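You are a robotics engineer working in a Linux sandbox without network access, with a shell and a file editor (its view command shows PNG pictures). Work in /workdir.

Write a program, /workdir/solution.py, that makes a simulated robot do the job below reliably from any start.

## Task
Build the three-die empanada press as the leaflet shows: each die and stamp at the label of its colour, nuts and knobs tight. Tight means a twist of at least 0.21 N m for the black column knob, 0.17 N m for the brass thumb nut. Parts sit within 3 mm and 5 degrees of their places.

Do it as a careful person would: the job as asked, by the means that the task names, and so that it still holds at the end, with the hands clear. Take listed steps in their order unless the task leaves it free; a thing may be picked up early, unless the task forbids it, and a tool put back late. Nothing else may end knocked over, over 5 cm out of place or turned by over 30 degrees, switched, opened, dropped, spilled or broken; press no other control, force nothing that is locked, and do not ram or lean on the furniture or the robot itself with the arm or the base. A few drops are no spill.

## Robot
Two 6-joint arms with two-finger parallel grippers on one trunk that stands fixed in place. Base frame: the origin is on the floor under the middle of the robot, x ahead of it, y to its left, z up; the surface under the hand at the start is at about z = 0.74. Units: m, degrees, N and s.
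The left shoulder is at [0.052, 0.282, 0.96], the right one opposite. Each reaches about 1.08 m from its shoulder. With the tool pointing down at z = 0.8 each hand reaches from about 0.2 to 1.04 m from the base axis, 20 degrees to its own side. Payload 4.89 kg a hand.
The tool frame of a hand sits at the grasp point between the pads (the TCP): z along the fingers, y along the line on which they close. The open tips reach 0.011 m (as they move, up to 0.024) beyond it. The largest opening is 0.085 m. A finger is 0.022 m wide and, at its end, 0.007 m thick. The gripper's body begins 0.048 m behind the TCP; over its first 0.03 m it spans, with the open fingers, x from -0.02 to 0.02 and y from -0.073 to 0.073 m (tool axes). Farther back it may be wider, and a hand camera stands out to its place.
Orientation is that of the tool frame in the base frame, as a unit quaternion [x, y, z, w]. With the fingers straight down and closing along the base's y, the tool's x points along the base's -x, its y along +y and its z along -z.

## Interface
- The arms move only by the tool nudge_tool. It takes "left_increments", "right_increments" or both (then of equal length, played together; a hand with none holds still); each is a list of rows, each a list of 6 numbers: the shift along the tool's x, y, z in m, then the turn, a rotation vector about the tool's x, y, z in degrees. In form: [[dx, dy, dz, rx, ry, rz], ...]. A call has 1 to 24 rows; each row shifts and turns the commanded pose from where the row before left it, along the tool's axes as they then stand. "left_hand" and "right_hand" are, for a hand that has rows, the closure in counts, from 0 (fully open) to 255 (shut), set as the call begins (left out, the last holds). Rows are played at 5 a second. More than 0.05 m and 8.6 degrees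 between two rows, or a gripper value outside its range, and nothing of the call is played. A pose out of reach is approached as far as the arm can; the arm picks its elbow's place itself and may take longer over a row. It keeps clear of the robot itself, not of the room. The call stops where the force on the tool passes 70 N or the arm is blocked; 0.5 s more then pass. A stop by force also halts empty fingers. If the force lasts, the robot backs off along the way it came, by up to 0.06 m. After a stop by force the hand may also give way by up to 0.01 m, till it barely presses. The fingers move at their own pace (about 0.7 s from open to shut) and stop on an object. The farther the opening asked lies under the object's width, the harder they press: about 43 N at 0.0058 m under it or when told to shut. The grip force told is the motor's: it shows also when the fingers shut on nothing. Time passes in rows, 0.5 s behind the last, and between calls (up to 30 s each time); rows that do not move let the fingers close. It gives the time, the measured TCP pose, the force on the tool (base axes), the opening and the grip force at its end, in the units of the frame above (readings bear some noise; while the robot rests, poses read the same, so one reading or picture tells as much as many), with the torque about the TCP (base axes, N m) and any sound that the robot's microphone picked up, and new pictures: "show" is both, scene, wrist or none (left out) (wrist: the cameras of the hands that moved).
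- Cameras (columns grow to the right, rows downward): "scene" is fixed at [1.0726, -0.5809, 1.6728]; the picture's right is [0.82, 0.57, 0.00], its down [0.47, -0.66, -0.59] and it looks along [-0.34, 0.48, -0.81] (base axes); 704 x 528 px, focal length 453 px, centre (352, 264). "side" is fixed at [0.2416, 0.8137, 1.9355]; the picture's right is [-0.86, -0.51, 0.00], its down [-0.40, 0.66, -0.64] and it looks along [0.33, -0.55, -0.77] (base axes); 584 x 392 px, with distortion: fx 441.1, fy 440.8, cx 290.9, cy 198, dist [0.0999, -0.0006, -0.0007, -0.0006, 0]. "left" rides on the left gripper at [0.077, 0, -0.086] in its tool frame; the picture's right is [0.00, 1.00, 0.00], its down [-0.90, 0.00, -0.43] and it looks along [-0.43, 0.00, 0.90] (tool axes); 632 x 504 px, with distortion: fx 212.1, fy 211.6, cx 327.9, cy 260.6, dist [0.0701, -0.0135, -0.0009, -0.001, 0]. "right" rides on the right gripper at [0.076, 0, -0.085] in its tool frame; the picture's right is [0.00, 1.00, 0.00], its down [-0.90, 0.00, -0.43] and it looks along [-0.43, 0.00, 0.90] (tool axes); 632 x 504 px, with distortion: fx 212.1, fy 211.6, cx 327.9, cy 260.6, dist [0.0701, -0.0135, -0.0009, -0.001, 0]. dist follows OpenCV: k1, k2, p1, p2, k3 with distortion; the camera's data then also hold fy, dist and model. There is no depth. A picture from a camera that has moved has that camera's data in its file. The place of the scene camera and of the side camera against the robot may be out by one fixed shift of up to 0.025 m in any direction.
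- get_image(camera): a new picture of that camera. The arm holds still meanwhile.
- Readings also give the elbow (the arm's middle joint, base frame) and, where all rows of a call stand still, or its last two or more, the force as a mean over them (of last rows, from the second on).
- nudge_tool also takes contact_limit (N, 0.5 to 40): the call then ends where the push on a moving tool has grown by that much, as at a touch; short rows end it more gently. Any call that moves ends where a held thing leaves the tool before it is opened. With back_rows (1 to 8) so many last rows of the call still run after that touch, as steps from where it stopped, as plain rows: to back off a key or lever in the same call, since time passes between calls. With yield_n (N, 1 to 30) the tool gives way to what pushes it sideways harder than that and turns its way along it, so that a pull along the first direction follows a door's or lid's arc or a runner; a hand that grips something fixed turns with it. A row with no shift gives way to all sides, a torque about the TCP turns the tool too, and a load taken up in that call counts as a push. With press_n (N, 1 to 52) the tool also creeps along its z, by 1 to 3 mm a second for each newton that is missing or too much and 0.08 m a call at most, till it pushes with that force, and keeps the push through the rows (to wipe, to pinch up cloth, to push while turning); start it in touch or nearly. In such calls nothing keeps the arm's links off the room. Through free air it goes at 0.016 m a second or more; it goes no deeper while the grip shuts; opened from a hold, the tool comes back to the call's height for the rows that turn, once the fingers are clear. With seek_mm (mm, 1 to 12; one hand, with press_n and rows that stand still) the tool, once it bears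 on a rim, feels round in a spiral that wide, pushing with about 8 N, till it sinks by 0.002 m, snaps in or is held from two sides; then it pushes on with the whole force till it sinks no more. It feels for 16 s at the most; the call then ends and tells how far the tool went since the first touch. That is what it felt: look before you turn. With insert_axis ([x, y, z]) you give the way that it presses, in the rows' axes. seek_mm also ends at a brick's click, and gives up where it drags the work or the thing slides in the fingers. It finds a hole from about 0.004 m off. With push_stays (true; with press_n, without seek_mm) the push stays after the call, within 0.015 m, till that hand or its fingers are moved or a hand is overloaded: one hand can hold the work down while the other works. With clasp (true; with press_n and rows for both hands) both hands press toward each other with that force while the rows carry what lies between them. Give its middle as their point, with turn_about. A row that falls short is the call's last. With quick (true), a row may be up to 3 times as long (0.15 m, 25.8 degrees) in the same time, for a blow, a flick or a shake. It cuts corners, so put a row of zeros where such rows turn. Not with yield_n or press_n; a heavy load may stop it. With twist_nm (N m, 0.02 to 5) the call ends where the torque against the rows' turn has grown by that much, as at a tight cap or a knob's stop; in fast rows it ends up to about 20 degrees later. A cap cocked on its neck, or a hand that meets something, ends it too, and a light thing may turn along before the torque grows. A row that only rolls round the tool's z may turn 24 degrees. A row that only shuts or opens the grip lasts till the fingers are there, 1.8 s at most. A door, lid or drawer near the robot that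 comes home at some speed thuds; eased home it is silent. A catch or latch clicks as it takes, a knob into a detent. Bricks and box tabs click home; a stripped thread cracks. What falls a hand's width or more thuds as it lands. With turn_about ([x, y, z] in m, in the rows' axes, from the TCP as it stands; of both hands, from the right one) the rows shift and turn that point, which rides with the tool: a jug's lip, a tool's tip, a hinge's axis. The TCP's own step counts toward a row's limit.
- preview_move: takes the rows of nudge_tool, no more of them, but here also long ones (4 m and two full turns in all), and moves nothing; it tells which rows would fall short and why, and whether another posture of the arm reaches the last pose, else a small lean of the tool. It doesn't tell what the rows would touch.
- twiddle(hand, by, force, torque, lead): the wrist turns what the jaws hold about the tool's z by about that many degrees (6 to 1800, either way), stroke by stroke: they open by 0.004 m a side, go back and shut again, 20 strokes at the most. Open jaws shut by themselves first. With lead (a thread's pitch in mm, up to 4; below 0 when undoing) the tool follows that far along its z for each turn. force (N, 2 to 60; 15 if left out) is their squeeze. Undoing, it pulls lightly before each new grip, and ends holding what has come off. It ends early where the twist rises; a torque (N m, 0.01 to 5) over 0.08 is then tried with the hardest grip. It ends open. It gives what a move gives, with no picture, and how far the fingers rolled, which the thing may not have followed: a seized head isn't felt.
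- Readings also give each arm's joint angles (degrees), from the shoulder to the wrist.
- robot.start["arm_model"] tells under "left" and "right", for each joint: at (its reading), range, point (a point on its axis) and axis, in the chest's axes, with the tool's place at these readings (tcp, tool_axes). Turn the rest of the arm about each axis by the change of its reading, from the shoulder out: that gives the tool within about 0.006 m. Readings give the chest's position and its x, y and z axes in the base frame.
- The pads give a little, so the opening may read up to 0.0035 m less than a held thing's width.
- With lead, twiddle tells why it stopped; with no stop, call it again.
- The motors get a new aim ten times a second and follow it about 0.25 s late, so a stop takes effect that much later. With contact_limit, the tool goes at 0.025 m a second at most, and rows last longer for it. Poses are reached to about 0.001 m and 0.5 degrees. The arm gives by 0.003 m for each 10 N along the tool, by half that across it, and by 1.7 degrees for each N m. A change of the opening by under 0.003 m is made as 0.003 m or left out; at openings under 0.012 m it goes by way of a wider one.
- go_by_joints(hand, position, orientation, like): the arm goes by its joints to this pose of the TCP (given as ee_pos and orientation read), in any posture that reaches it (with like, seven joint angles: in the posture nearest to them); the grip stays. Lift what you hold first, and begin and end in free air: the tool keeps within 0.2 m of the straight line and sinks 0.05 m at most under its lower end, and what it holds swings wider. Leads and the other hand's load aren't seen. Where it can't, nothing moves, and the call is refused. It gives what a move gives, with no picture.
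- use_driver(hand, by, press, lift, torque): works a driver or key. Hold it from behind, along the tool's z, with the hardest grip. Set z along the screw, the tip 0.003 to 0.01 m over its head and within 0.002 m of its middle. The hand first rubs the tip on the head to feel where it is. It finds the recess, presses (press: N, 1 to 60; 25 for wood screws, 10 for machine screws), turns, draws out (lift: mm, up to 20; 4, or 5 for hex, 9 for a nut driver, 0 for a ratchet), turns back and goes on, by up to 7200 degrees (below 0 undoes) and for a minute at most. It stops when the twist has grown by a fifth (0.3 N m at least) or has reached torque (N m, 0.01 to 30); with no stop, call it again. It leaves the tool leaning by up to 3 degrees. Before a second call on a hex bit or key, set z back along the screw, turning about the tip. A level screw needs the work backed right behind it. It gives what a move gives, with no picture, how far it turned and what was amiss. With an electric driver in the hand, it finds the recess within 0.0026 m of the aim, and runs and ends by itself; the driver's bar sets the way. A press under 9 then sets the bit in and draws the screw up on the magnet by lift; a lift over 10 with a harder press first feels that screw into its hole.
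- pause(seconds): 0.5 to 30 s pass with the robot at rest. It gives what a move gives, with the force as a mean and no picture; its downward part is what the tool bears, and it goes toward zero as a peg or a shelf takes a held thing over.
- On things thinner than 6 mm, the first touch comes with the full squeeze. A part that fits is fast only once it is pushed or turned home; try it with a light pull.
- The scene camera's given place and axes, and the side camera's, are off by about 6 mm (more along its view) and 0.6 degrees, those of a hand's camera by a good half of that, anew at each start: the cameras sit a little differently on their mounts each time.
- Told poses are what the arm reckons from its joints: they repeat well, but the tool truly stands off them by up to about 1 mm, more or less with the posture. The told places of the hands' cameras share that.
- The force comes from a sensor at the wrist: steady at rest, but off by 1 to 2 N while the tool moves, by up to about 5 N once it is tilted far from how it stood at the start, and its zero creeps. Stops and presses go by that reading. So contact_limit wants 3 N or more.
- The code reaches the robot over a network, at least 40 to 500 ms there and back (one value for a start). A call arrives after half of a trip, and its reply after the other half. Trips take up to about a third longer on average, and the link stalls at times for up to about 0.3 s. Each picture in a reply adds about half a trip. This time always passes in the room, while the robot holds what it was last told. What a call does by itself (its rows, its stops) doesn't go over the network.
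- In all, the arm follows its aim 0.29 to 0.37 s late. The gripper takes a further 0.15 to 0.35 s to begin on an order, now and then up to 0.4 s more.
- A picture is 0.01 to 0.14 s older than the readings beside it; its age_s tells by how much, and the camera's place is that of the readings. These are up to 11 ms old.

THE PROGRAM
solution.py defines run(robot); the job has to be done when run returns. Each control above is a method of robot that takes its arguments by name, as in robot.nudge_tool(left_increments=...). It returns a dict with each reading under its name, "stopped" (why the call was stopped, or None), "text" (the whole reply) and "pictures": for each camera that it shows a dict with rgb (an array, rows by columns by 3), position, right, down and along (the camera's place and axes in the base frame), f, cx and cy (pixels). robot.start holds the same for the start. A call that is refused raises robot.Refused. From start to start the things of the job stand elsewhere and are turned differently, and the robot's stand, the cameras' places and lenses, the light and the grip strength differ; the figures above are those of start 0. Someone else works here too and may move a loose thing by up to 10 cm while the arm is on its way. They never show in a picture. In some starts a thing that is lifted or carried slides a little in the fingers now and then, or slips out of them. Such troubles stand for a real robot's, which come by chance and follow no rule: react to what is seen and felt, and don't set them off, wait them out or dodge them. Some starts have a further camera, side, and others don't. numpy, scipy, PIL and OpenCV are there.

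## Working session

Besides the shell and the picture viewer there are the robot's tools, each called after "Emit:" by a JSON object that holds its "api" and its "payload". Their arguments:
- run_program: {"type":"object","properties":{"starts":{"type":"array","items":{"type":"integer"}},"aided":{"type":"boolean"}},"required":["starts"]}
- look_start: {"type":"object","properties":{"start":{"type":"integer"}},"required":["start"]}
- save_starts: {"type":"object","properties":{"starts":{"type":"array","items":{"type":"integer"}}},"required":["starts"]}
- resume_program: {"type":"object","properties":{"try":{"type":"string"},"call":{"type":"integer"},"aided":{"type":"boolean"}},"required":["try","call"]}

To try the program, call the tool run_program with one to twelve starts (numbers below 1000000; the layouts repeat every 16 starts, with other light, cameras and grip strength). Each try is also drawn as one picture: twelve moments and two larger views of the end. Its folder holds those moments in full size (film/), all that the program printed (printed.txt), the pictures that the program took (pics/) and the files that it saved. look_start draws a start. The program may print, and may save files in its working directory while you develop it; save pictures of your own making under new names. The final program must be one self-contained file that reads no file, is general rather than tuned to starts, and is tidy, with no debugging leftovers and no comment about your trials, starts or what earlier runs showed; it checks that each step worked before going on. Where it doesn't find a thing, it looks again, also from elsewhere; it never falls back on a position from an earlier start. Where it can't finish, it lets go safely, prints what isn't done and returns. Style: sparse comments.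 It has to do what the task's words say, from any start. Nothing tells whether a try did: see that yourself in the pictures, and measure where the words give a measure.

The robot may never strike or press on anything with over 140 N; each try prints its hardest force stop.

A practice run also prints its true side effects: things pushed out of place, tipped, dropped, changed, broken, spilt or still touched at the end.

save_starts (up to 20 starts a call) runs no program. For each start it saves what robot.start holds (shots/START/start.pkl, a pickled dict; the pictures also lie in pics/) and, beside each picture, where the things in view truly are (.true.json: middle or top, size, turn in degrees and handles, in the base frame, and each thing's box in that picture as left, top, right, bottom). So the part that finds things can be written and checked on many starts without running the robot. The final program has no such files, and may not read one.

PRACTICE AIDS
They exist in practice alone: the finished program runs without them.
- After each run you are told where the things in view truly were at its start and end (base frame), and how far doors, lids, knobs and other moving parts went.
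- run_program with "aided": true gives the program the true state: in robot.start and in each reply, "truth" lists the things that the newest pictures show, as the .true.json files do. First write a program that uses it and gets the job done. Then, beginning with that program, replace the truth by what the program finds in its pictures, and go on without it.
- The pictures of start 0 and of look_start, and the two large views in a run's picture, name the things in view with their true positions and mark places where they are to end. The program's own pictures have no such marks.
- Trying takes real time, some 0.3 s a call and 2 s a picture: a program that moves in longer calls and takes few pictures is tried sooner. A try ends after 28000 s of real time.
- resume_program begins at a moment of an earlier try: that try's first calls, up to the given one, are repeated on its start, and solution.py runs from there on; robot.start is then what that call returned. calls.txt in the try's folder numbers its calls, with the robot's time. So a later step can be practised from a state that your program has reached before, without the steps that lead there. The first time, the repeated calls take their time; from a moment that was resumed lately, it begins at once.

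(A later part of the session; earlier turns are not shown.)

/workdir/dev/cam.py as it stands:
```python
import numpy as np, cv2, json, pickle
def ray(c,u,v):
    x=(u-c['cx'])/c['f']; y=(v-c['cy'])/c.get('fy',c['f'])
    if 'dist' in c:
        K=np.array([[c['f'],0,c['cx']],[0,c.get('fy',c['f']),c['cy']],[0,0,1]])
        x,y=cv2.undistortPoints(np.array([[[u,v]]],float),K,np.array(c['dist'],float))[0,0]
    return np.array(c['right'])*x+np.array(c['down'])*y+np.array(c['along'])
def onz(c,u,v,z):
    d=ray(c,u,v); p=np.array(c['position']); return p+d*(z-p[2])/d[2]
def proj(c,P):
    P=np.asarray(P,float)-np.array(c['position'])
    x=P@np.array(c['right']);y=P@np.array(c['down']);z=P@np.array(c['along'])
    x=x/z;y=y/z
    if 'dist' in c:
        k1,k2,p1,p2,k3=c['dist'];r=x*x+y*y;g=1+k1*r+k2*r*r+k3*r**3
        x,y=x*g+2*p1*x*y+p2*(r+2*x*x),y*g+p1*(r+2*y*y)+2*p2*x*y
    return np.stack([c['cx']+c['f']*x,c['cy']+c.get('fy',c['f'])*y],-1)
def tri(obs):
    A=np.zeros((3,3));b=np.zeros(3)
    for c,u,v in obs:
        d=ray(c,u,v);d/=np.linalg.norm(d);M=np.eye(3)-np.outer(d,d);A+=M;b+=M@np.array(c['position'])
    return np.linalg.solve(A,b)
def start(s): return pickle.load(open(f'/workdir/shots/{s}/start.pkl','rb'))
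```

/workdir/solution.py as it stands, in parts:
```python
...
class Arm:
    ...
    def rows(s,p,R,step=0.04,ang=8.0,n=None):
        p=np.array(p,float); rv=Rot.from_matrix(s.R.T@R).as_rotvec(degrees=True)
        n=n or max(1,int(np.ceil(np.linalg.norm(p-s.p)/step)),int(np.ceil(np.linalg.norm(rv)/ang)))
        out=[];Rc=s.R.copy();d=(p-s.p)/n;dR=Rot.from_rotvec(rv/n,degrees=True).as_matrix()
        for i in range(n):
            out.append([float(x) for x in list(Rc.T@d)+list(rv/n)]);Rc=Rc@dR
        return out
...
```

View /workdir/pics/a.png

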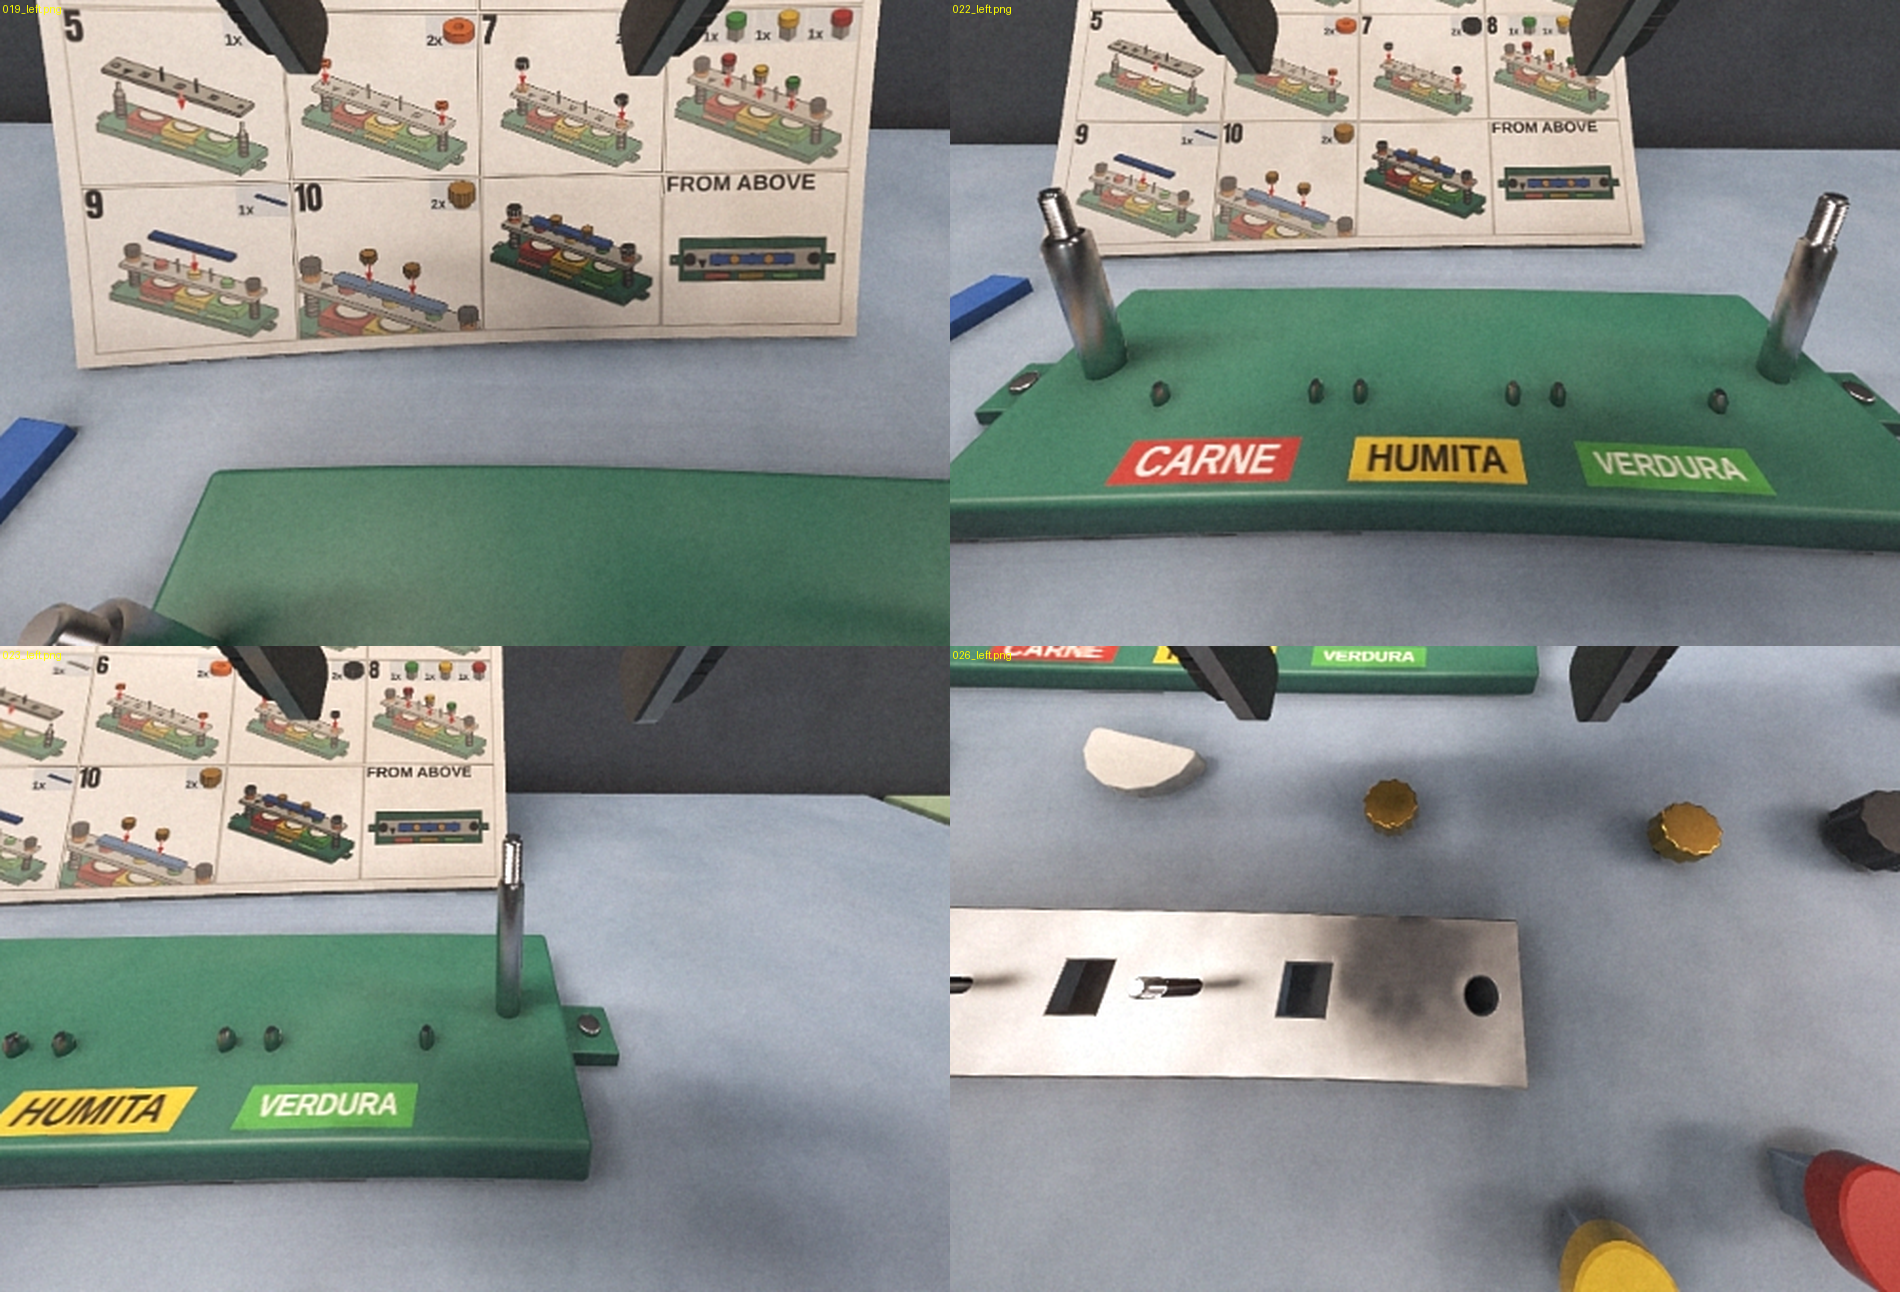

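View /workdir/pics/b.png

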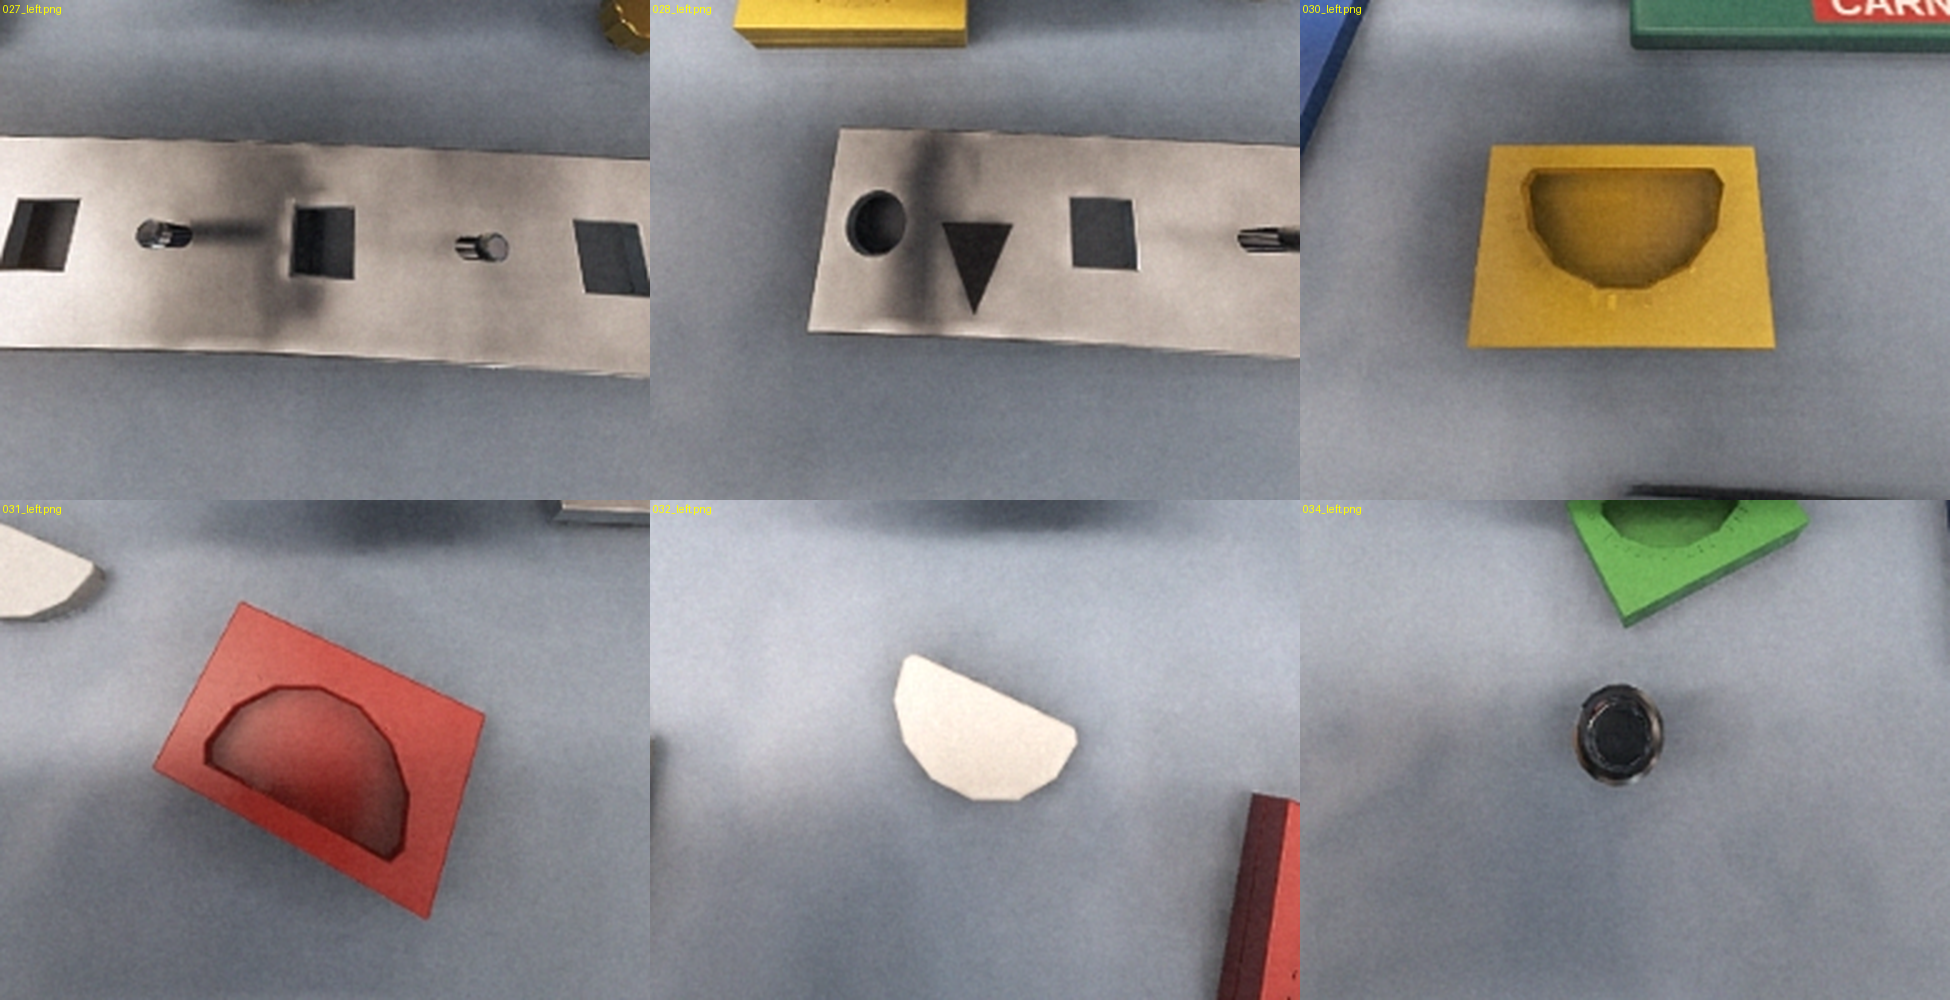

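View /workdir/pics/c.png

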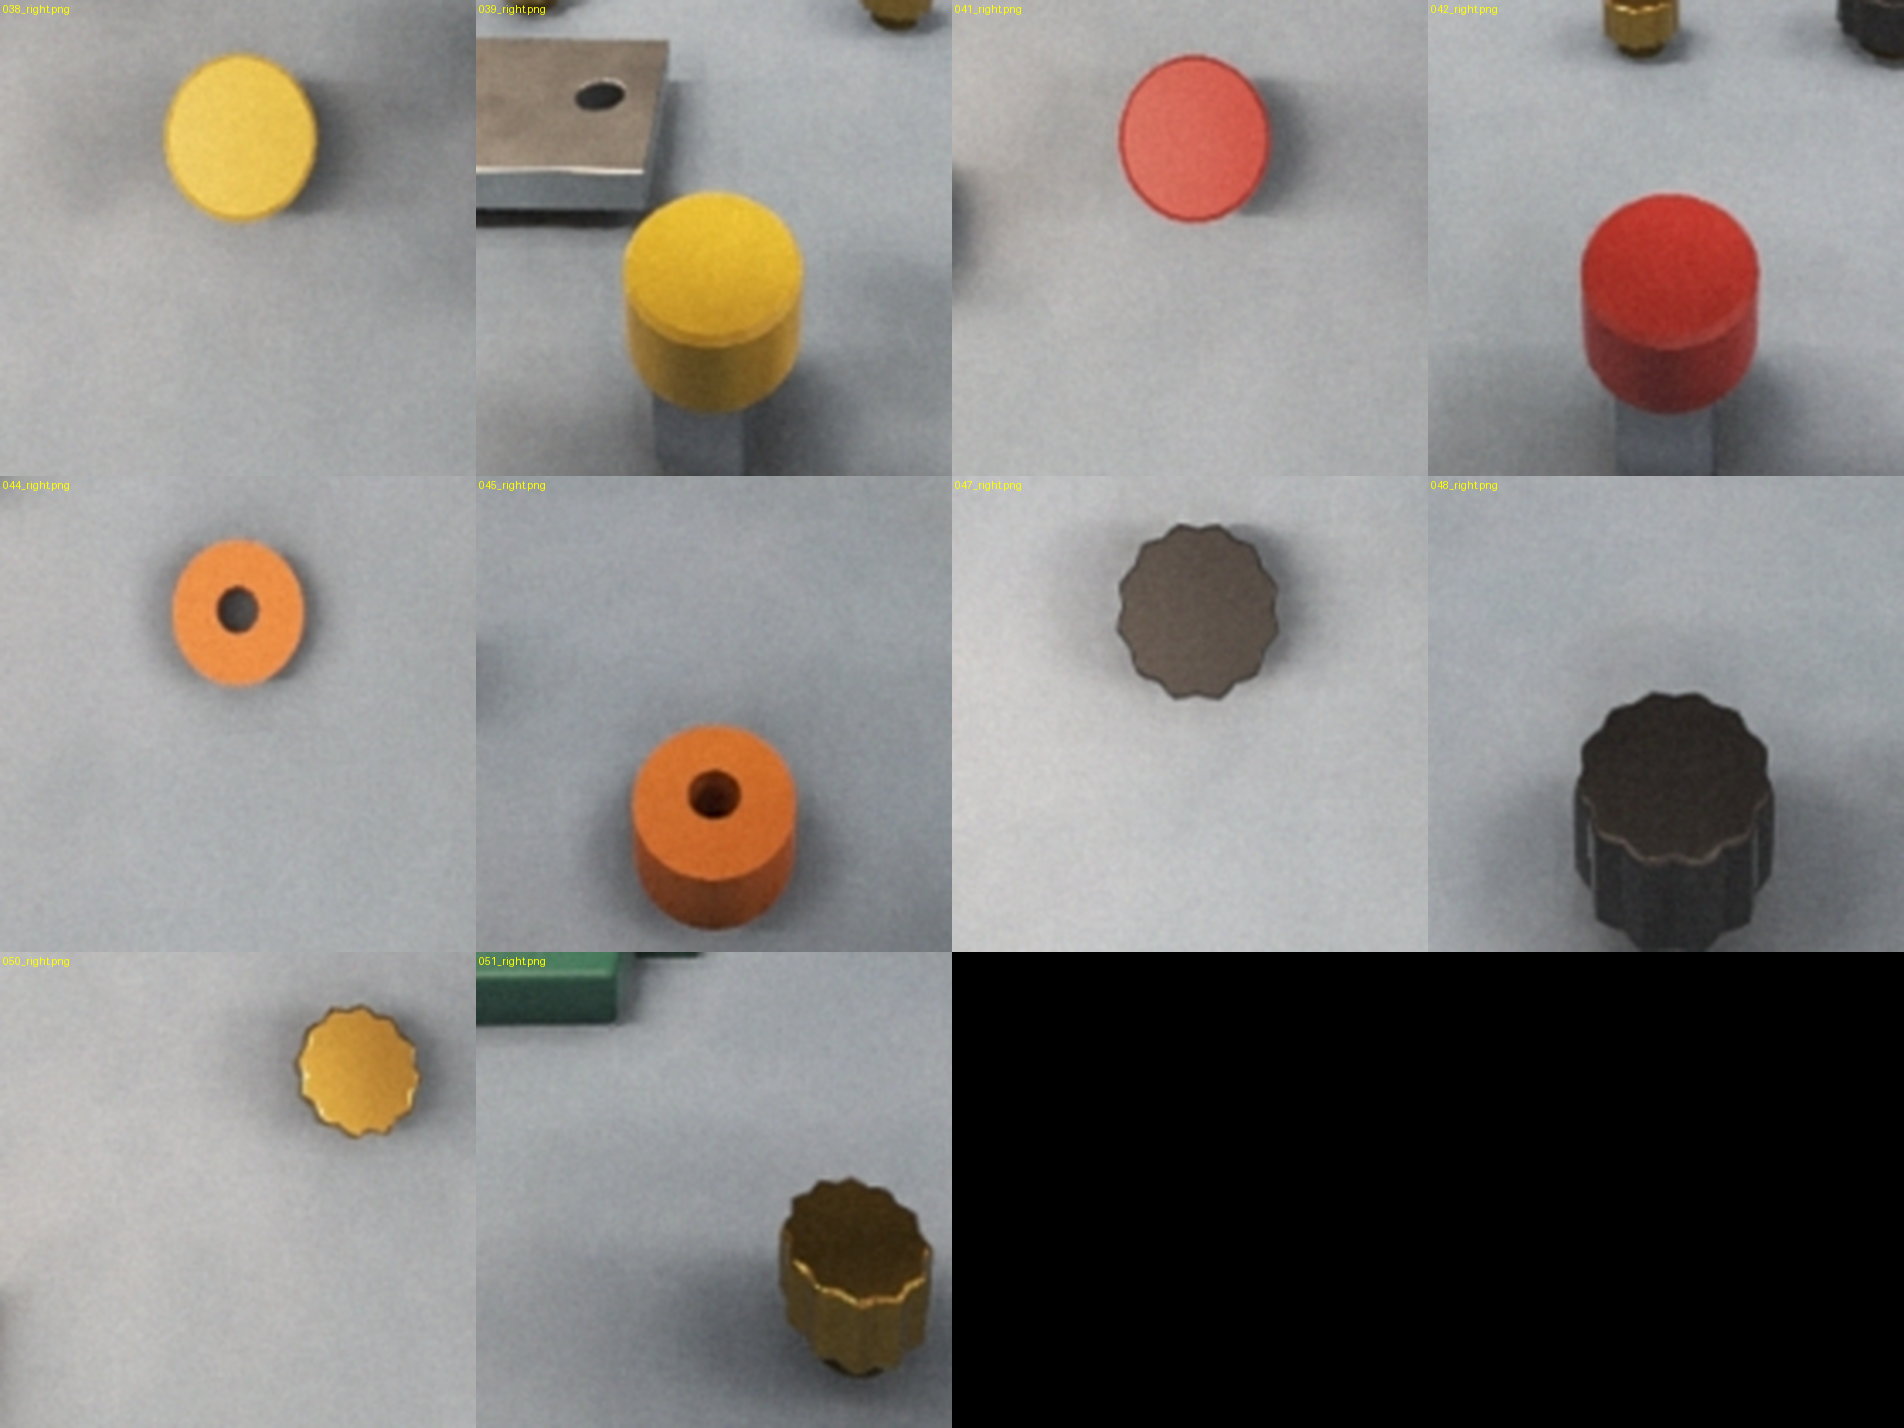

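```bash
cd /workdir/dev; cat >> cam.py <<'E'
def ortho(c,z,x0,x1,y0,y1,res):
    xs=np.arange(x1,x0,-res);ys=np.arange(y1,y0,-res)
    X,Y=np.meshgrid(xs,ys,indexing='ij')
    uv=proj(c,np.stack([X,Y,np.full_like(X,z)],-1)).astype(np.float32)
    return cv2.remap(c['rgb'],uv[...,0],uv[...,1],cv2.INTER_CUBIC),X,Y
def load(path):
    c=json.load(open(path.replace('.png','.json')));c['rgb']=cv2.imread(path)[...,::-1].copy();return c
def truth(s):
    import glob
    T={}
    for f in glob.glob(f'/workdir/shots/{s}/pics/*.true.json'):
        for t in json.load(open(f))['things']: T[(t['name'],tuple(t['centre']))]=t
    return [T[k] for k in sorted(T)]
E
python3 -c "
from cam import *
for s in range(16):
  P=start(s)['pictures'];out=[]
  for n in ('left','right','scene'):
    im,X,Y=ortho(P[n],0.756,0.8,1.15,-0.3,0.35,0.001)
    h=cv2.cvtColor(im,cv2.COLOR_RGB2HSV)
    m=((h[...,0]>62)&(h[...,0]<88)&(h[...,1]>80)&(h[...,2]>40)).astype(np.uint8)
    m=cv2.morphologyEx(m,cv2.MORPH_OPEN,np.ones((5,5)))
    pts=np.stack([X[m>0],Y[m>0]],1).astype(np.float32)
    if len(pts)<3000: continue
    (cx,cy),(w,hh),a=cv2.minAreaRect(pts*1000)
    if w>hh: w,hh,a=hh,w,a-90
    out.append(f'{n} {cx:.0f} {cy:.0f} {w:.0f}x{hh:.0f} {a:.1f}')
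  T=truth(s)
  far=[(t['name'][:12],round(min(np.hypot(t['centre'][0]-.06,t['centre'][1]-sg*.42) for sg in (1,-1)),3)) for t in T]
  print(s,out,[f for f in far if f[1]>0.87])
"
```

```text
0 ['left 927 27 111x362 0.2', 'right 925 28 104x345 0.2'] []
1 ['left 977 37 112x355 0.3', 'right 978 21 104x350 0.0', 'scene 1002 53 108x378 0.0'] [('blue clamp b', np.float64(0.908)), ('ejector pad', np.float64(0.881)), ('ejector pad', np.float64(0.879)), ('green empana', np.float64(0.903)), ('return sprin', np.float64(0.894)), ('return sprin', np.float64(0.888)), ('stop collar', np.float64(0.933))]
2 ['left 976 141 106x368 -0.9', 'right 961 119 107x363 0.6', 'scene 979 128 107x370 -0.3'] [('blue clamp b', np.float64(0.905)), ('ejector pad', np.float64(0.941))]
3 ['left 924 20 110x281 0.8', 'right 928 -24 108x344 -0.3', 'scene 932 -18 112x375 0.0'] [('ejector pad', np.float64(0.907)), ('green empana', np.float64(0.939))]
4 ['left 972 82 107x362 0.0', 'right 970 10 112x249 -0.5', 'scene 1007 87 109x360 0.5'] [('blue clamp b', np.float64(0.897)), ('return sprin', np.float64(0.895)), ('stop collar', np.float64(0.907))]
5 ['left 922 -10 106x369 0.0', 'right 914 -29 108x363 0.7', 'scene 922 -16 102x369 0.3'] []
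6 ['left 972 28 104x348 0.5', 'right 974 -41 113x241 1.3', 'scene 987 53 146x405 8.5'] [('stop collar', np.float64(0.874))]
7 ['left 924 -4 113x355 0.0', 'right 929 -22 112x377 0.4'] [('stop collar', np.float64(0.883))]
8 ['left 922 111 111x301 0.4', 'right 930 79 114x373 0.9', 'scene 937 89 116x380 0.5'] [('green empana', np.float64(0.881))]
9 ['left 922 25 110x353 -0.8', 'right 915 19 108x366 0.0', 'scene 885 19 167x385 0.5'] [('ejector pad', np.float64(0.9)), ('stop collar', np.float64(0.907)), ('stop collar', np.float64(0.959))]
10 ['left 918 -16 109x366 0.0', 'right 926 -15 106x352 0.4'] [('ejector pad', np.float64(0.925))]
11 ['left 979 77 107x355 -1.1', 'right 984 86 111x356 0.0', 'scene 993 86 104x371 1.3'] [('ejector pad', np.float64(0.899)), ('stop collar', np.float64(0.894))]
12 ['left 920 -59 112x369 0.2', 'right 921 -56 105x318 -0.2'] [('ejector pad', np.float64(0.878))]
13 ['left 926 -69 108x356 0.3', 'right 926 -67 107x356 0.0', 'scene 927 -73 99x351 0.2'] [('ejector pad', np.float64(0.979)), ('return sprin', np.float64(0.871))]
14 ['left 1022 134 109x259 0.0', 'right 1019 -28 109x169 -0.7', 'scene 1026 84 108x390 0.0'] [('blue clamp b', np.float64(0.925)), ('ejector pad', np.float64(0.903)), ('ejector pad', np.float64(0.883)), ('stop collar', np.float64(0.915)), ('stop collar', np.float64(0.911)), ('yellow empan', np.float64(0.901))]
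15 ['left 931 -73 112x362 0.4', 'right 920 -73 109x352 0.0', 'scene 928 -64 97x343 0.0'] [('ejector pad', np.float64(0.894)), ('ejector pad', np.float64(0.94))]
```

```bash
cd /workdir/dev; cat > kin.py <<'E'
import numpy as np
from scipy.spatial.transform import Rotation as Rot
from cam import start
def fk_model(m,q):
    p=np.array(m['tcp'],float);R=np.array(m['tool_axes'],float).T
    for j in range(6,-1,-1):
        a=np.array(m['axis'][j],float)
        if not a.any(): continue
        Q=Rot.from_rotvec(a/np.linalg.norm(a)*np.radians(q[j]-m['at'][j])).as_matrix()
        c=np.array(m['point'][j]);p=Q@(p-c)+c;R=Q@R
    return p+[0,0,.96],R
if __name__=='__main__':
  for s in (0,1,14):
    for n in ('left','right'):
        m=start(s)['arm_model'][n]
        # bring axes to zero config
        pts=[np.array(p,float) for p in m['point']];axs=[np.array(a,float) for a in m['axis']]
        q=[0,0,0,0,0,90,0]
        out=[]
        for k in range(7):
            p,a=pts[k].copy(),axs[k].copy()
            for j in range(k-1,-1,-1):
                if not axs[j].any(): continue
                Q=Rot.from_rotvec(axs[j]/np.linalg.norm(axs[j])*np.radians(q[j]-m['at'][j])).as_matrix()
                p=Q@(p-pts[j])+pts[j];a=Q@a
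            out.append((np.round(p,4).tolist(),np.round(a,3).tolist()))
        if s==0: print(n,*out,sep='\n')
        print(s,n,np.round(fk_model(m,q)[0],4),np.round(fk_model(m,q)[1],3).tolist())
E
python3 kin.py
```

```text
left
([0.06, 0.42, 0.0], [0.0, 0.0, -1.0])
([0.06, 0.282, 0.0], [0.0, 1.0, 0.0])
([0.06, 0.282, 0.0], [0.0, 0.0, 0.0])
([0.06, 0.413, 0.425], [0.0, 1.0, 0.0])
([0.0601, 0.413, 0.817], [-0.0, -1.0, -0.0])
([0.0601, 0.286, 0.817], [1.0, -0.0, -0.0])
([0.1601, 0.286, 0.717], [0.0, -0.0, 1.0])
0 left [0.1601 0.286  1.5349] [[-1.0, -0.0, -0.0], [-0.0, 1.0, 0.0], [0.0, 0.0, -1.0]]
right
([0.06, -0.42, 0.0], [0.0, 0.0, 1.0])
([0.06, -0.282, 0.0], [-0.0, 1.0, 0.0])
([0.06, -0.282, 0.0], [0.0, 0.0, 0.0])
([0.06, -0.413, 0.425], [-0.0, 1.0, -0.0])
([0.06, -0.413, 0.8169], [0.0, -1.0, 0.0])
([0.06, -0.286, 0.8169], [-1.0, -0.0, 0.0])
([0.16, -0.286, 0.7169], [-0.0, 0.0, -1.0])
0 right [ 0.16   -0.286   1.5348] [[-1.0, -0.0, -0.0], [-0.0, 1.0, 0.0], [0.0, -0.0, -1.0]]
1 left [0.16   0.286  1.5349] [[-1.0, -0.0, 0.0], [-0.0, 1.0, 0.0], [-0.0, 0.0, -1.0]]
1 right [ 0.1601 -0.286   1.5348] [[-1.0, 0.0, -0.0], [0.0, 1.0, -0.0], [0.0, -0.0, -1.0]]
14 left [0.16   0.2861 1.5349] [[-1.0, -0.0, -0.0], [-0.0, 1.0, 0.0], [0.0, 0.0, -1.0]]
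14 right [ 0.1599 -0.286   1.535 ] [[-1.0, -0.0, -0.0], [-0.0, 1.0, -0.0], [0.0, -0.0, -1.0]]
```

```bash
cd /workdir/dev; cat > kin.py <<'E'
import numpy as np, math
DOWN=np.diag([-1.,1,-1])
def rx(a): c,s=math.cos(math.radians(a)),math.sin(math.radians(a));return np.array([[1,0,0],[0,c,-s],[0,s,c]])
def ry(a): c,s=math.cos(math.radians(a)),math.sin(math.radians(a));return np.array([[c,0,s],[0,1,0],[-s,0,c]])
def rz(a): c,s=math.cos(math.radians(a)),math.sin(math.radians(a));return np.array([[c,-s,0],[s,c,0],[0,0,1]])
def tool(az,lean,top=False):
    return rz(az)@ry(-lean)@(rz(180) if top else np.eye(3))@DOWN
def ik(sg,p,R,flip=False):
    W=np.asarray(p)-0.242*R[:,2]-np.array([0.06,0.42*sg,0.96])
    r=math.hypot(W[0],W[1])
    a=math.degrees(math.atan2(W[1],W[0])+sg*math.asin(0.134/r))
    M=rz(-a)@R@DOWN
    g=math.degrees(math.asin(np.clip(-M[1,2],-1,1)));b=math.degrees(math.atan2(M[0,2],M[2,2]));d=math.degrees(math.atan2(M[1,0],M[1,1]))
    if flip: g=180-g;b+=180;d+=180
    u=math.sqrt(r*r-0.134**2)-0.1*math.cos(math.radians(b));v=W[2]+0.1*math.sin(math.radians(b))
    D=math.hypot(u,v)
    c=(D*D-0.425**2-0.392**2)/(2*0.425*0.392)
    e=math.acos(np.clip(c,-1,1))
    q2=math.degrees(math.atan2(u,v)-math.atan2(0.392*math.sin(e),0.425+0.392*math.cos(e)));e=math.degrees(e)
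    w=lambda x,lo:(x-lo)%360+lo
    return np.array([-sg*a,q2,0,e,w(q2+e-b,-76),w(90+sg*g,-180),w(sg*d,-180)]),0.817-D,v+0.96
if __name__=='__main__':
    from scipy.spatial.transform import Rotation as Rot
    print(ik(1,[1.0299, 0.2167, 0.9355],Rot.from_quat([0.002, 0.933, -0.002, 0.36]).as_matrix()),[4.8, 61.3, 0.0, 45.9, 149.4, 93.0, 3.4])
    print(ik(-1,[0.5507, -0.4494, 1.0995],DOWN))
    print(ik(1,[0.9732,0.3104,0.8302],DOWN))
    np.set_printoptions(precision=0,suppress=True,linewidth=200)
    for x in (0.925,0.975,1.023):
      for y in (0.0,0.08):
        print('x',x,'y',y)
        for z in (0.785,0.88):
          print('  z',z,[ (th,round(1000*ik(1,[x,y,z],tool(0,th,True))[1]),round(ik(1,[x,y,z],tool(0,th,True))[0][6]),round(ik(1,[x,y,z],tool(0,th,True))[2],2)) for th in (10,20,30,40,45,50,60)])
    for th in (60,70,80,90):
      for az in (0,-15): print(th,az,ik(1,[1.023,0.08,0.86],tool(az,th)@rz(90),True),ik(1,[1.023,0.08,0.86],tool(az,th)@rz(90),False))
E
python3 kin.py
```

```text
(array([  4.78482376,  61.31823861,   0.        ,  45.93464593,
       149.36981487,  92.91615528,   3.41615396]), 0.06465538980396646, np.float64(1.0477131644402489)) [4.8, 61.3, 0.0, 45.9, 149.4, 93.0, 3.4]
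(array([-19.24721584,  -2.24540159,   0.        ,  98.56861086,
        96.32320928,  90.        , -19.24721584]), 0.2834793161004143, np.float64(1.3415))
(array([-1.53354512, 82.11307841,  0.        ,  0.        , 82.11307841,
       90.        , -1.53354512]), -0.0006743143541800833, np.float64(1.0722))
x 0.925 y 0.0
  z 0.785 [(10, 0, -162, np.float64(1.01)), (20, 34, -162, np.float64(0.98)), (30, 61, -162, np.float64(0.95)), (40, 81, -163, np.float64(0.91)), (45, 87, -164, np.float64(0.89)), (50, 90, -165, np.float64(0.87)), (60, 90, -168, np.float64(0.82))]
  z 0.88 [(10, -11, -162, np.float64(1.1)), (20, 26, -162, np.float64(1.07)), (30, 57, -162, np.float64(1.04)), (40, 81, -163, np.float64(1.0)), (45, 90, -164, np.float64(0.98)), (50, 97, -165, np.float64(0.96)), (60, 102, -168, np.float64(0.92))]
x 0.925 y 0.08
  z 0.785 [(10, 34, -166, np.float64(1.01)), (20, 69, -166, np.float64(0.98)), (30, 97, -167, np.float64(0.95)), (40, 118, -168, np.float64(0.91)), (45, 124, -168, np.float64(0.89)), (50, 128, -169, np.float64(0.87)), (60, 128, -171, np.float64(0.82))]
  z 0.88 [(10, 23, -166, np.float64(1.1)), (20, 60, -166, np.float64(1.07)), (30, 93, -167, np.float64(1.04)), (40, 118, -168, np.float64(1.0)), (45, 128, -168, np.float64(0.98)), (50, 135, -169, np.float64(0.96)), (60, 141, -171, np.float64(0.92))]
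x 0.975 y 0.0
  z 0.785 [(10, -45, -163, np.float64(1.01)), (20, -11, -163, np.float64(0.98)), (30, 17, -163, np.float64(0.95)), (40, 36, -164, np.float64(0.91)), (45, 43, -165, np.float64(0.89)), (50, 47, -166, np.float64(0.87)), (60, 47, -169, np.float64(0.82))]
  z 0.88 [(10, -55, -163, np.float64(1.1)), (20, -19, -163, np.float64(1.07)), (30, 12, -163, np.float64(1.04)), (40, 37, -164, np.float64(1.0)), (45, 46, -165, np.float64(0.98)), (50, 53, -166, np.float64(0.96)), (60, 58, -169, np.float64(0.92))]
x 0.975 y 0.08
  z 0.785 [(10, -13, -167, np.float64(1.01)), (20, 22, -167, np.float64(0.98)), (30, 51, -168, np.float64(0.95)), (40, 72, -169, np.float64(0.91)), (45, 78, -169, np.float64(0.89)), (50, 83, -170, np.float64(0.87)), (60, 83, -172, np.float64(0.82))]
  z 0.88 [(10, -24, -167, np.float64(1.1)), (20, 14, -167, np.float64(1.07)), (30, 47, -168, np.float64(1.04)), (40, 72, -169, np.float64(1.0)), (45, 82, -169, np.float64(0.98)), (50, 89, -170, np.float64(0.96)), (60, 96, -172, np.float64(0.92))]
x 1.023 y 0.0
  z 0.785 [(10, -89, -163, np.float64(1.01)), (20, -55, -163, np.float64(0.98)), (30, -27, -164, np.float64(0.95)), (40, -7, -165, np.float64(0.91)), (45, 0, -166, np.float64(0.89)), (50, 4, -167, np.float64(0.87)), (60, 5, -170, np.float64(0.82))]
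  z 0.88 [(10, -99, -163, np.float64(1.1)), (20, -62, -163, np.float64(1.07)), (30, -31, -164, np.float64(1.04)), (40, -6, -165, np.float64(1.0)), (45, 3, -166, np.float64(0.98)), (50, 10, -167, np.float64(0.96)), (60, 16, -170, np.float64(0.92))]
x 1.023 y 0.08
  z 0.785 [(10, -58, -168, np.float64(1.01)), (20, -23, -168, np.float64(0.98)), (30, 6, -168, np.float64(0.95)), (40, 27, -169, np.float64(0.91)), (45, 34, -170, np.float64(0.89)), (50, 39, -171, np.float64(0.86)), (60, 40, -172, np.float64(0.82))]
  z 0.88 [(10, -68, -168, np.float64(1.1)), (20, -31, -168, np.float64(1.07)), (30, 2, -168, np.float64(1.04)), (40, 28, -169, np.float64(1.0)), (45, 37, -170, np.float64(0.98)), (50, 44, -171, np.float64(0.96)), (60, 51, -172, np.float64(0.92))]
60 0 (array([  15.,   83.,    0.,    0.,  -38., -103.,   98.]), -0.05650882792343992, np.float64(1.0668399625070435)) (array([ 15.,  76.,   0.,  40., 175., 103., -82.]), 0.049900721849886476, np.float64(0.8951600374929566))
60 -15 (array([ 11.,  83.,   0.,   0., -37., -87.,  88.]), -0.041200262650508135, np.float64(1.0675522474024184)) (array([ 11.,  73.,   0.,  45., 179.,  87., -92.]), 0.0628853102789424, np.float64(0.8944477525975816))
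70 0 (array([  15.,   85.,    0.,    0.,  -26., -104.,   95.]), -0.02100052686857312, np.float64(1.036330099941515)) (array([ 15.,  80.,   0.,  38., 188., 104., -85.]), 0.045096417238928654, np.float64(0.8492076494281087))
70 -15 (array([ 11.,  85.,   0.,   0., -25., -86.,  89.]), -0.004220593922237059, np.float64(1.0367114122962353)) (array([ 11.,  77.,   0.,  44., 191.,  86., -91.]), 0.05971590333944887, np.float64(0.8488263370733884))
80 0 (array([  15.,   79.,    0.,   17.,   -4., -105.,   93.]), 0.008814110651475082, np.float64(1.0003896700397554)) (array([ 15.,  86.,   0.,  31., 197., 105., -87.]), 0.030133814282350513, np.float64(0.8036560479510388))
80 -15 (array([ 11.,  73.,   0.,  29.,   2., -86.,  89.]), 0.02622379201470859, np.float64(1.0004962063330747)) (array([ 11.,  83.,   0.,  39., 202.,  86., -91.]), 0.046034211648029455, np.float64(0.8035495116577196))
90 0 (array([  16.,   75.,    0.,   32.,   17., -106.,   90.]), 0.03119786205432107, np.float64(0.96)) (array([ 16.,  98.,   0.,  14., 202., 106., -90.]), 0.006145512437650824, np.float64(0.76))
90 -15 (array([ 11.,  71.,   0.,  40.,  21., -86.,  90.]), 0.04838082400241628, np.float64(0.96)) (array([ 11.,  92.,   0.,  27., 209.,  86., -90.]), 0.022786277056858872, np.float64(0.76))
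```

```bash
cd /workdir; cat > dev/lib1.py <<'E'
import numpy as np, math, cv2, json, pickle, time
from scipy.spatial.transform import Rotation as Rot
DOWN=np.diag([-1.,1,-1])
CAM_T=np.array([0.077,0,-0.086])
def rx(a): c,s=math.cos(math.radians(a)),math.sin(math.radians(a));return np.array([[1,0,0],[0,c,-s],[0,s,c]])
def ry(a): c,s=math.cos(math.radians(a)),math.sin(math.radians(a));return np.array([[c,0,s],[0,1,0],[-s,0,c]])
def rz(a): c,s=math.cos(math.radians(a)),math.sin(math.radians(a));return np.array([[c,-s,0],[s,c,0],[0,0,1]])
def tool(az,lean,spin=0): return rz(az)@ry(-lean)@rz(spin)@DOWN
def ik(sg,p,R,flip=False):
    W=np.asarray(p)-0.242*R[:,2]-np.array([0.06,0.42*sg,0.96])
    r=math.hypot(W[0],W[1])
    a=math.degrees(math.atan2(W[1],W[0])+sg*math.asin(0.134/r))
    M=rz(-a)@R@DOWN
    g=math.degrees(math.asin(np.clip(-M[1,2],-1,1)));b=math.degrees(math.atan2(M[0,2],M[2,2]));d=math.degrees(math.atan2(M[1,0],M[1,1]))
    if flip: g=180-g;b+=180;d+=180
    u=math.sqrt(r*r-0.134**2)-0.1*math.cos(math.radians(b));v=W[2]+0.1*math.sin(math.radians(b))
    D=math.hypot(u,v)
    c=(D*D-0.425**2-0.392**2)/(2*0.425*0.392)
    e=math.acos(np.clip(c,-1,1))
    q2=math.degrees(math.atan2(u,v)-math.atan2(0.392*math.sin(e),0.425+0.392*math.cos(e)));e=math.degrees(e)
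    w=lambda x,lo:(x-lo)%360+lo
    return np.array([-sg*a,q2,0,e,w(q2+e-b,-76),w(90+sg*g,-180),w(sg*d,-180)]),0.817-D
def fk(sg,q):
    A=rz(-sg*q[0]);B=A@ry(q[1]+q[3]-q[4]);R=B@rx(sg*(q[5]-90))@rz(sg*q[6])@DOWN
    W=np.array([0.06,0.42*sg,0.96])+A@(ry(q[1])@[0,0,0.425]+ry(q[1]+q[3])@[0,0,0.392]+[0,-0.134*sg,0])+0.1*B[:,0]
    return W+0.242*R[:,2],R
class Arm:
    def __init__(s,robot,name,sh):
        s.r=robot;s.n=name;s.sh=sh;s.sg=1 if name=='left' else -1;s.flip=False
    @property
    def last(s): return s.sh['last']
    def meas(s):
        return np.array(s.last[s.n+'_ee_pos']),Rot.from_quat(s.last[s.n+'_orientation']).as_matrix()
    def play(s,poses,hand=None,still=0,pre=0,**kw):
        p,R=s.meas();rows=[[0.]*6]*pre
        for p1,R1 in poses:
            R1=R if R1 is None else R1
            rv=Rot.from_matrix(R.T@R1).as_rotvec(degrees=True);d=np.array(p1)-p
            n=max(1,int(np.ceil(np.linalg.norm(d)/kw.get('step',0.045))),int(np.ceil(np.linalg.norm(rv)/8.4)))
            dR=Rot.from_rotvec(rv/n,degrees=True).as_matrix()
            for i in range(n):
                rows.append([float(x) for x in list(R.T@d/n)+list(rv/n)]);R=R@dR
            p=np.array(p1,float)
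        kw.pop('step',None)
        rows+=[[0.]*6]*still;s.aim=(p,R)
        while rows:
            a={s.n+'_increments':rows[:24]};rows=rows[24:]
            if hand is not None:a[s.n+'_hand']=int(hand)
            k=dict(kw)
            if rows: k.pop('show',None)
            s.sh['last']=s.r.nudge_tool(**a,**k)
            if s.last['stopped']: break
        return s.last
    def go(s,p,R=None,**kw): return s.play([(p,R)],**kw)
    def gj(s,p,R,**kw):
        q0=ik(s.sg,*s.meas(),s.flip)[0];q1,m=ik(s.sg,p,R,s.flip)
        if m<0.002 or abs(q1[6])>174: print('UNREACH',p,q1,m);return s.last
        n=int(np.abs(q1-q0).max()/6)+1
        return s.play([fk(s.sg,q0+(q1-q0)*k/n) for k in range(1,n+1)],**kw)
    def brief(s,tag=''):
        L=s.last;n=s.n;p,R=s.meas()
        ex=[l for l in L['text'].split('\n') if not l.startswith(('left_','right_','chest','time','left joints','right joints'))]
        print(tag,'t',L['time'],'p',p,'err',np.round((p-s.aim[0])*1000,1),'rot',np.round(Rot.from_matrix(R@s.aim[1].T).as_rotvec(degrees=True),2),'F',L.get(n+'_mean force',L[n+'_wrist_force']),'M',L[n+'_moment'],'w',L[n+'_grip_width'],L[n+'_finger_force'],'stop',L['stopped'],ex)
E
cat dev/lib1.py > solution.py; cat >> solution.py <<'E'
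def run(robot):
    t0=time.time()
    sh={'last':robot.start};L=Arm(robot,'left',sh);Rr=Arm(robot,'right',sh)
    # gripper portraits
    L.gj([0.65,0.1,1.0],tool(0,0,0));L.brief()
    Rr.gj([0.55,-0.03,1.03],tool(70,65,0),show='wrist',still=2);Rr.brief('side view')
    for h in (128,255):
        L.play([],hand=h,still=5);L.brief();robot.get_image(camera='right');robot.get_image(camera='left')
    L.gj([0.65,0.1,1.0],tool(90,0,0),hand=0,still=2);robot.get_image(camera='right')
    for h in (30,90,170,210,255):
        L.play([],hand=h,still=5);L.brief();robot.get_image(camera='right');robot.get_image(camera='left')
    Rr.gj([0.55,-0.55,1.1],tool(0,0,0))
    # touch table
    for h,R in ((255,tool(0,0,0)),(30,tool(0,0,0)),(30,tool(10,45,180)),(170,tool(10,45,180))):
        L.gj([0.95,0.55,0.9] if R[2,2]>-0.9 else [0.88,0.56,0.9],R,hand=h);p,_=L.meas()
        L.go([p[0],p[1],0.775],R,still=3);L.brief('hover')
        L.go([p[0],p[1],0.74],None,step=0.002,contact_limit=3);L.brief('touch')
        L.play([],still=3);L.brief('rest')
        p,_=L.meas()
        for k in range(2):
            p,_=L.meas();L.go(p-[0,0,0.002],still=3);L.brief('press')
        L.go(p+[0,0,0.1]);L.brief('up')
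    print('real',time.time()-t0)
    L.gj([0.8,0.3,1.0],tool(10,45,180),hand=0)
    for p,R in (([0.88,0.1,0.88],tool(10,45,180)),([0.88,0.03,0.86],tool(0,45,180)),([0.88,-0.04,0.88],tool(0,45,180)),([0.92,0.17,0.90],tool(20,35,180)),([0.87,0.03,0.95],tool(0,35,180)),([0.9,0.12,0.92],tool(50,30,180)),([0.88,0.12,0.92],tool(90,0,0)),([0.88,0.05,0.9],tool(30,30,0)),([0.88,0.03,0.86],tool(0,50,0)),([0.86,0.17,0.85],tool(0,60,0)),([0.86,-0.11,0.85],tool(0,60,0)),([0.9,0.0,0.92],tool(-45,30,0)),([0.9,0.13,0.92],tool(-90,10,0)),([0.72,0.04,0.86],tool(0,60,0)),([0.72,0.10,0.86],tool(0,45,0)),([0.72,-0.04,0.86],tool(0,45,0)),([0.8,0.0,0.85],tool(0,0,0)),([0.8,0.08,0.85],tool(0,0,0))):
        L.gj(p,R,show='wrist',still=2);L.brief()
    print('real',time.time()-t0)
    for p,R in (([0.88,0.30,0.84],tool(0,20,0)),([0.93,0.30,0.84],tool(0,0,0)),([0.8,0.2,0.83],tool(0,30,0)),([0.77,0.45,0.85],tool(0,50,0)),([0.72,0.38,0.83],tool(0,30,0))):
        L.gj(p,R,show='wrist',still=2);L.brief()
E
```

```text
(no output)
```

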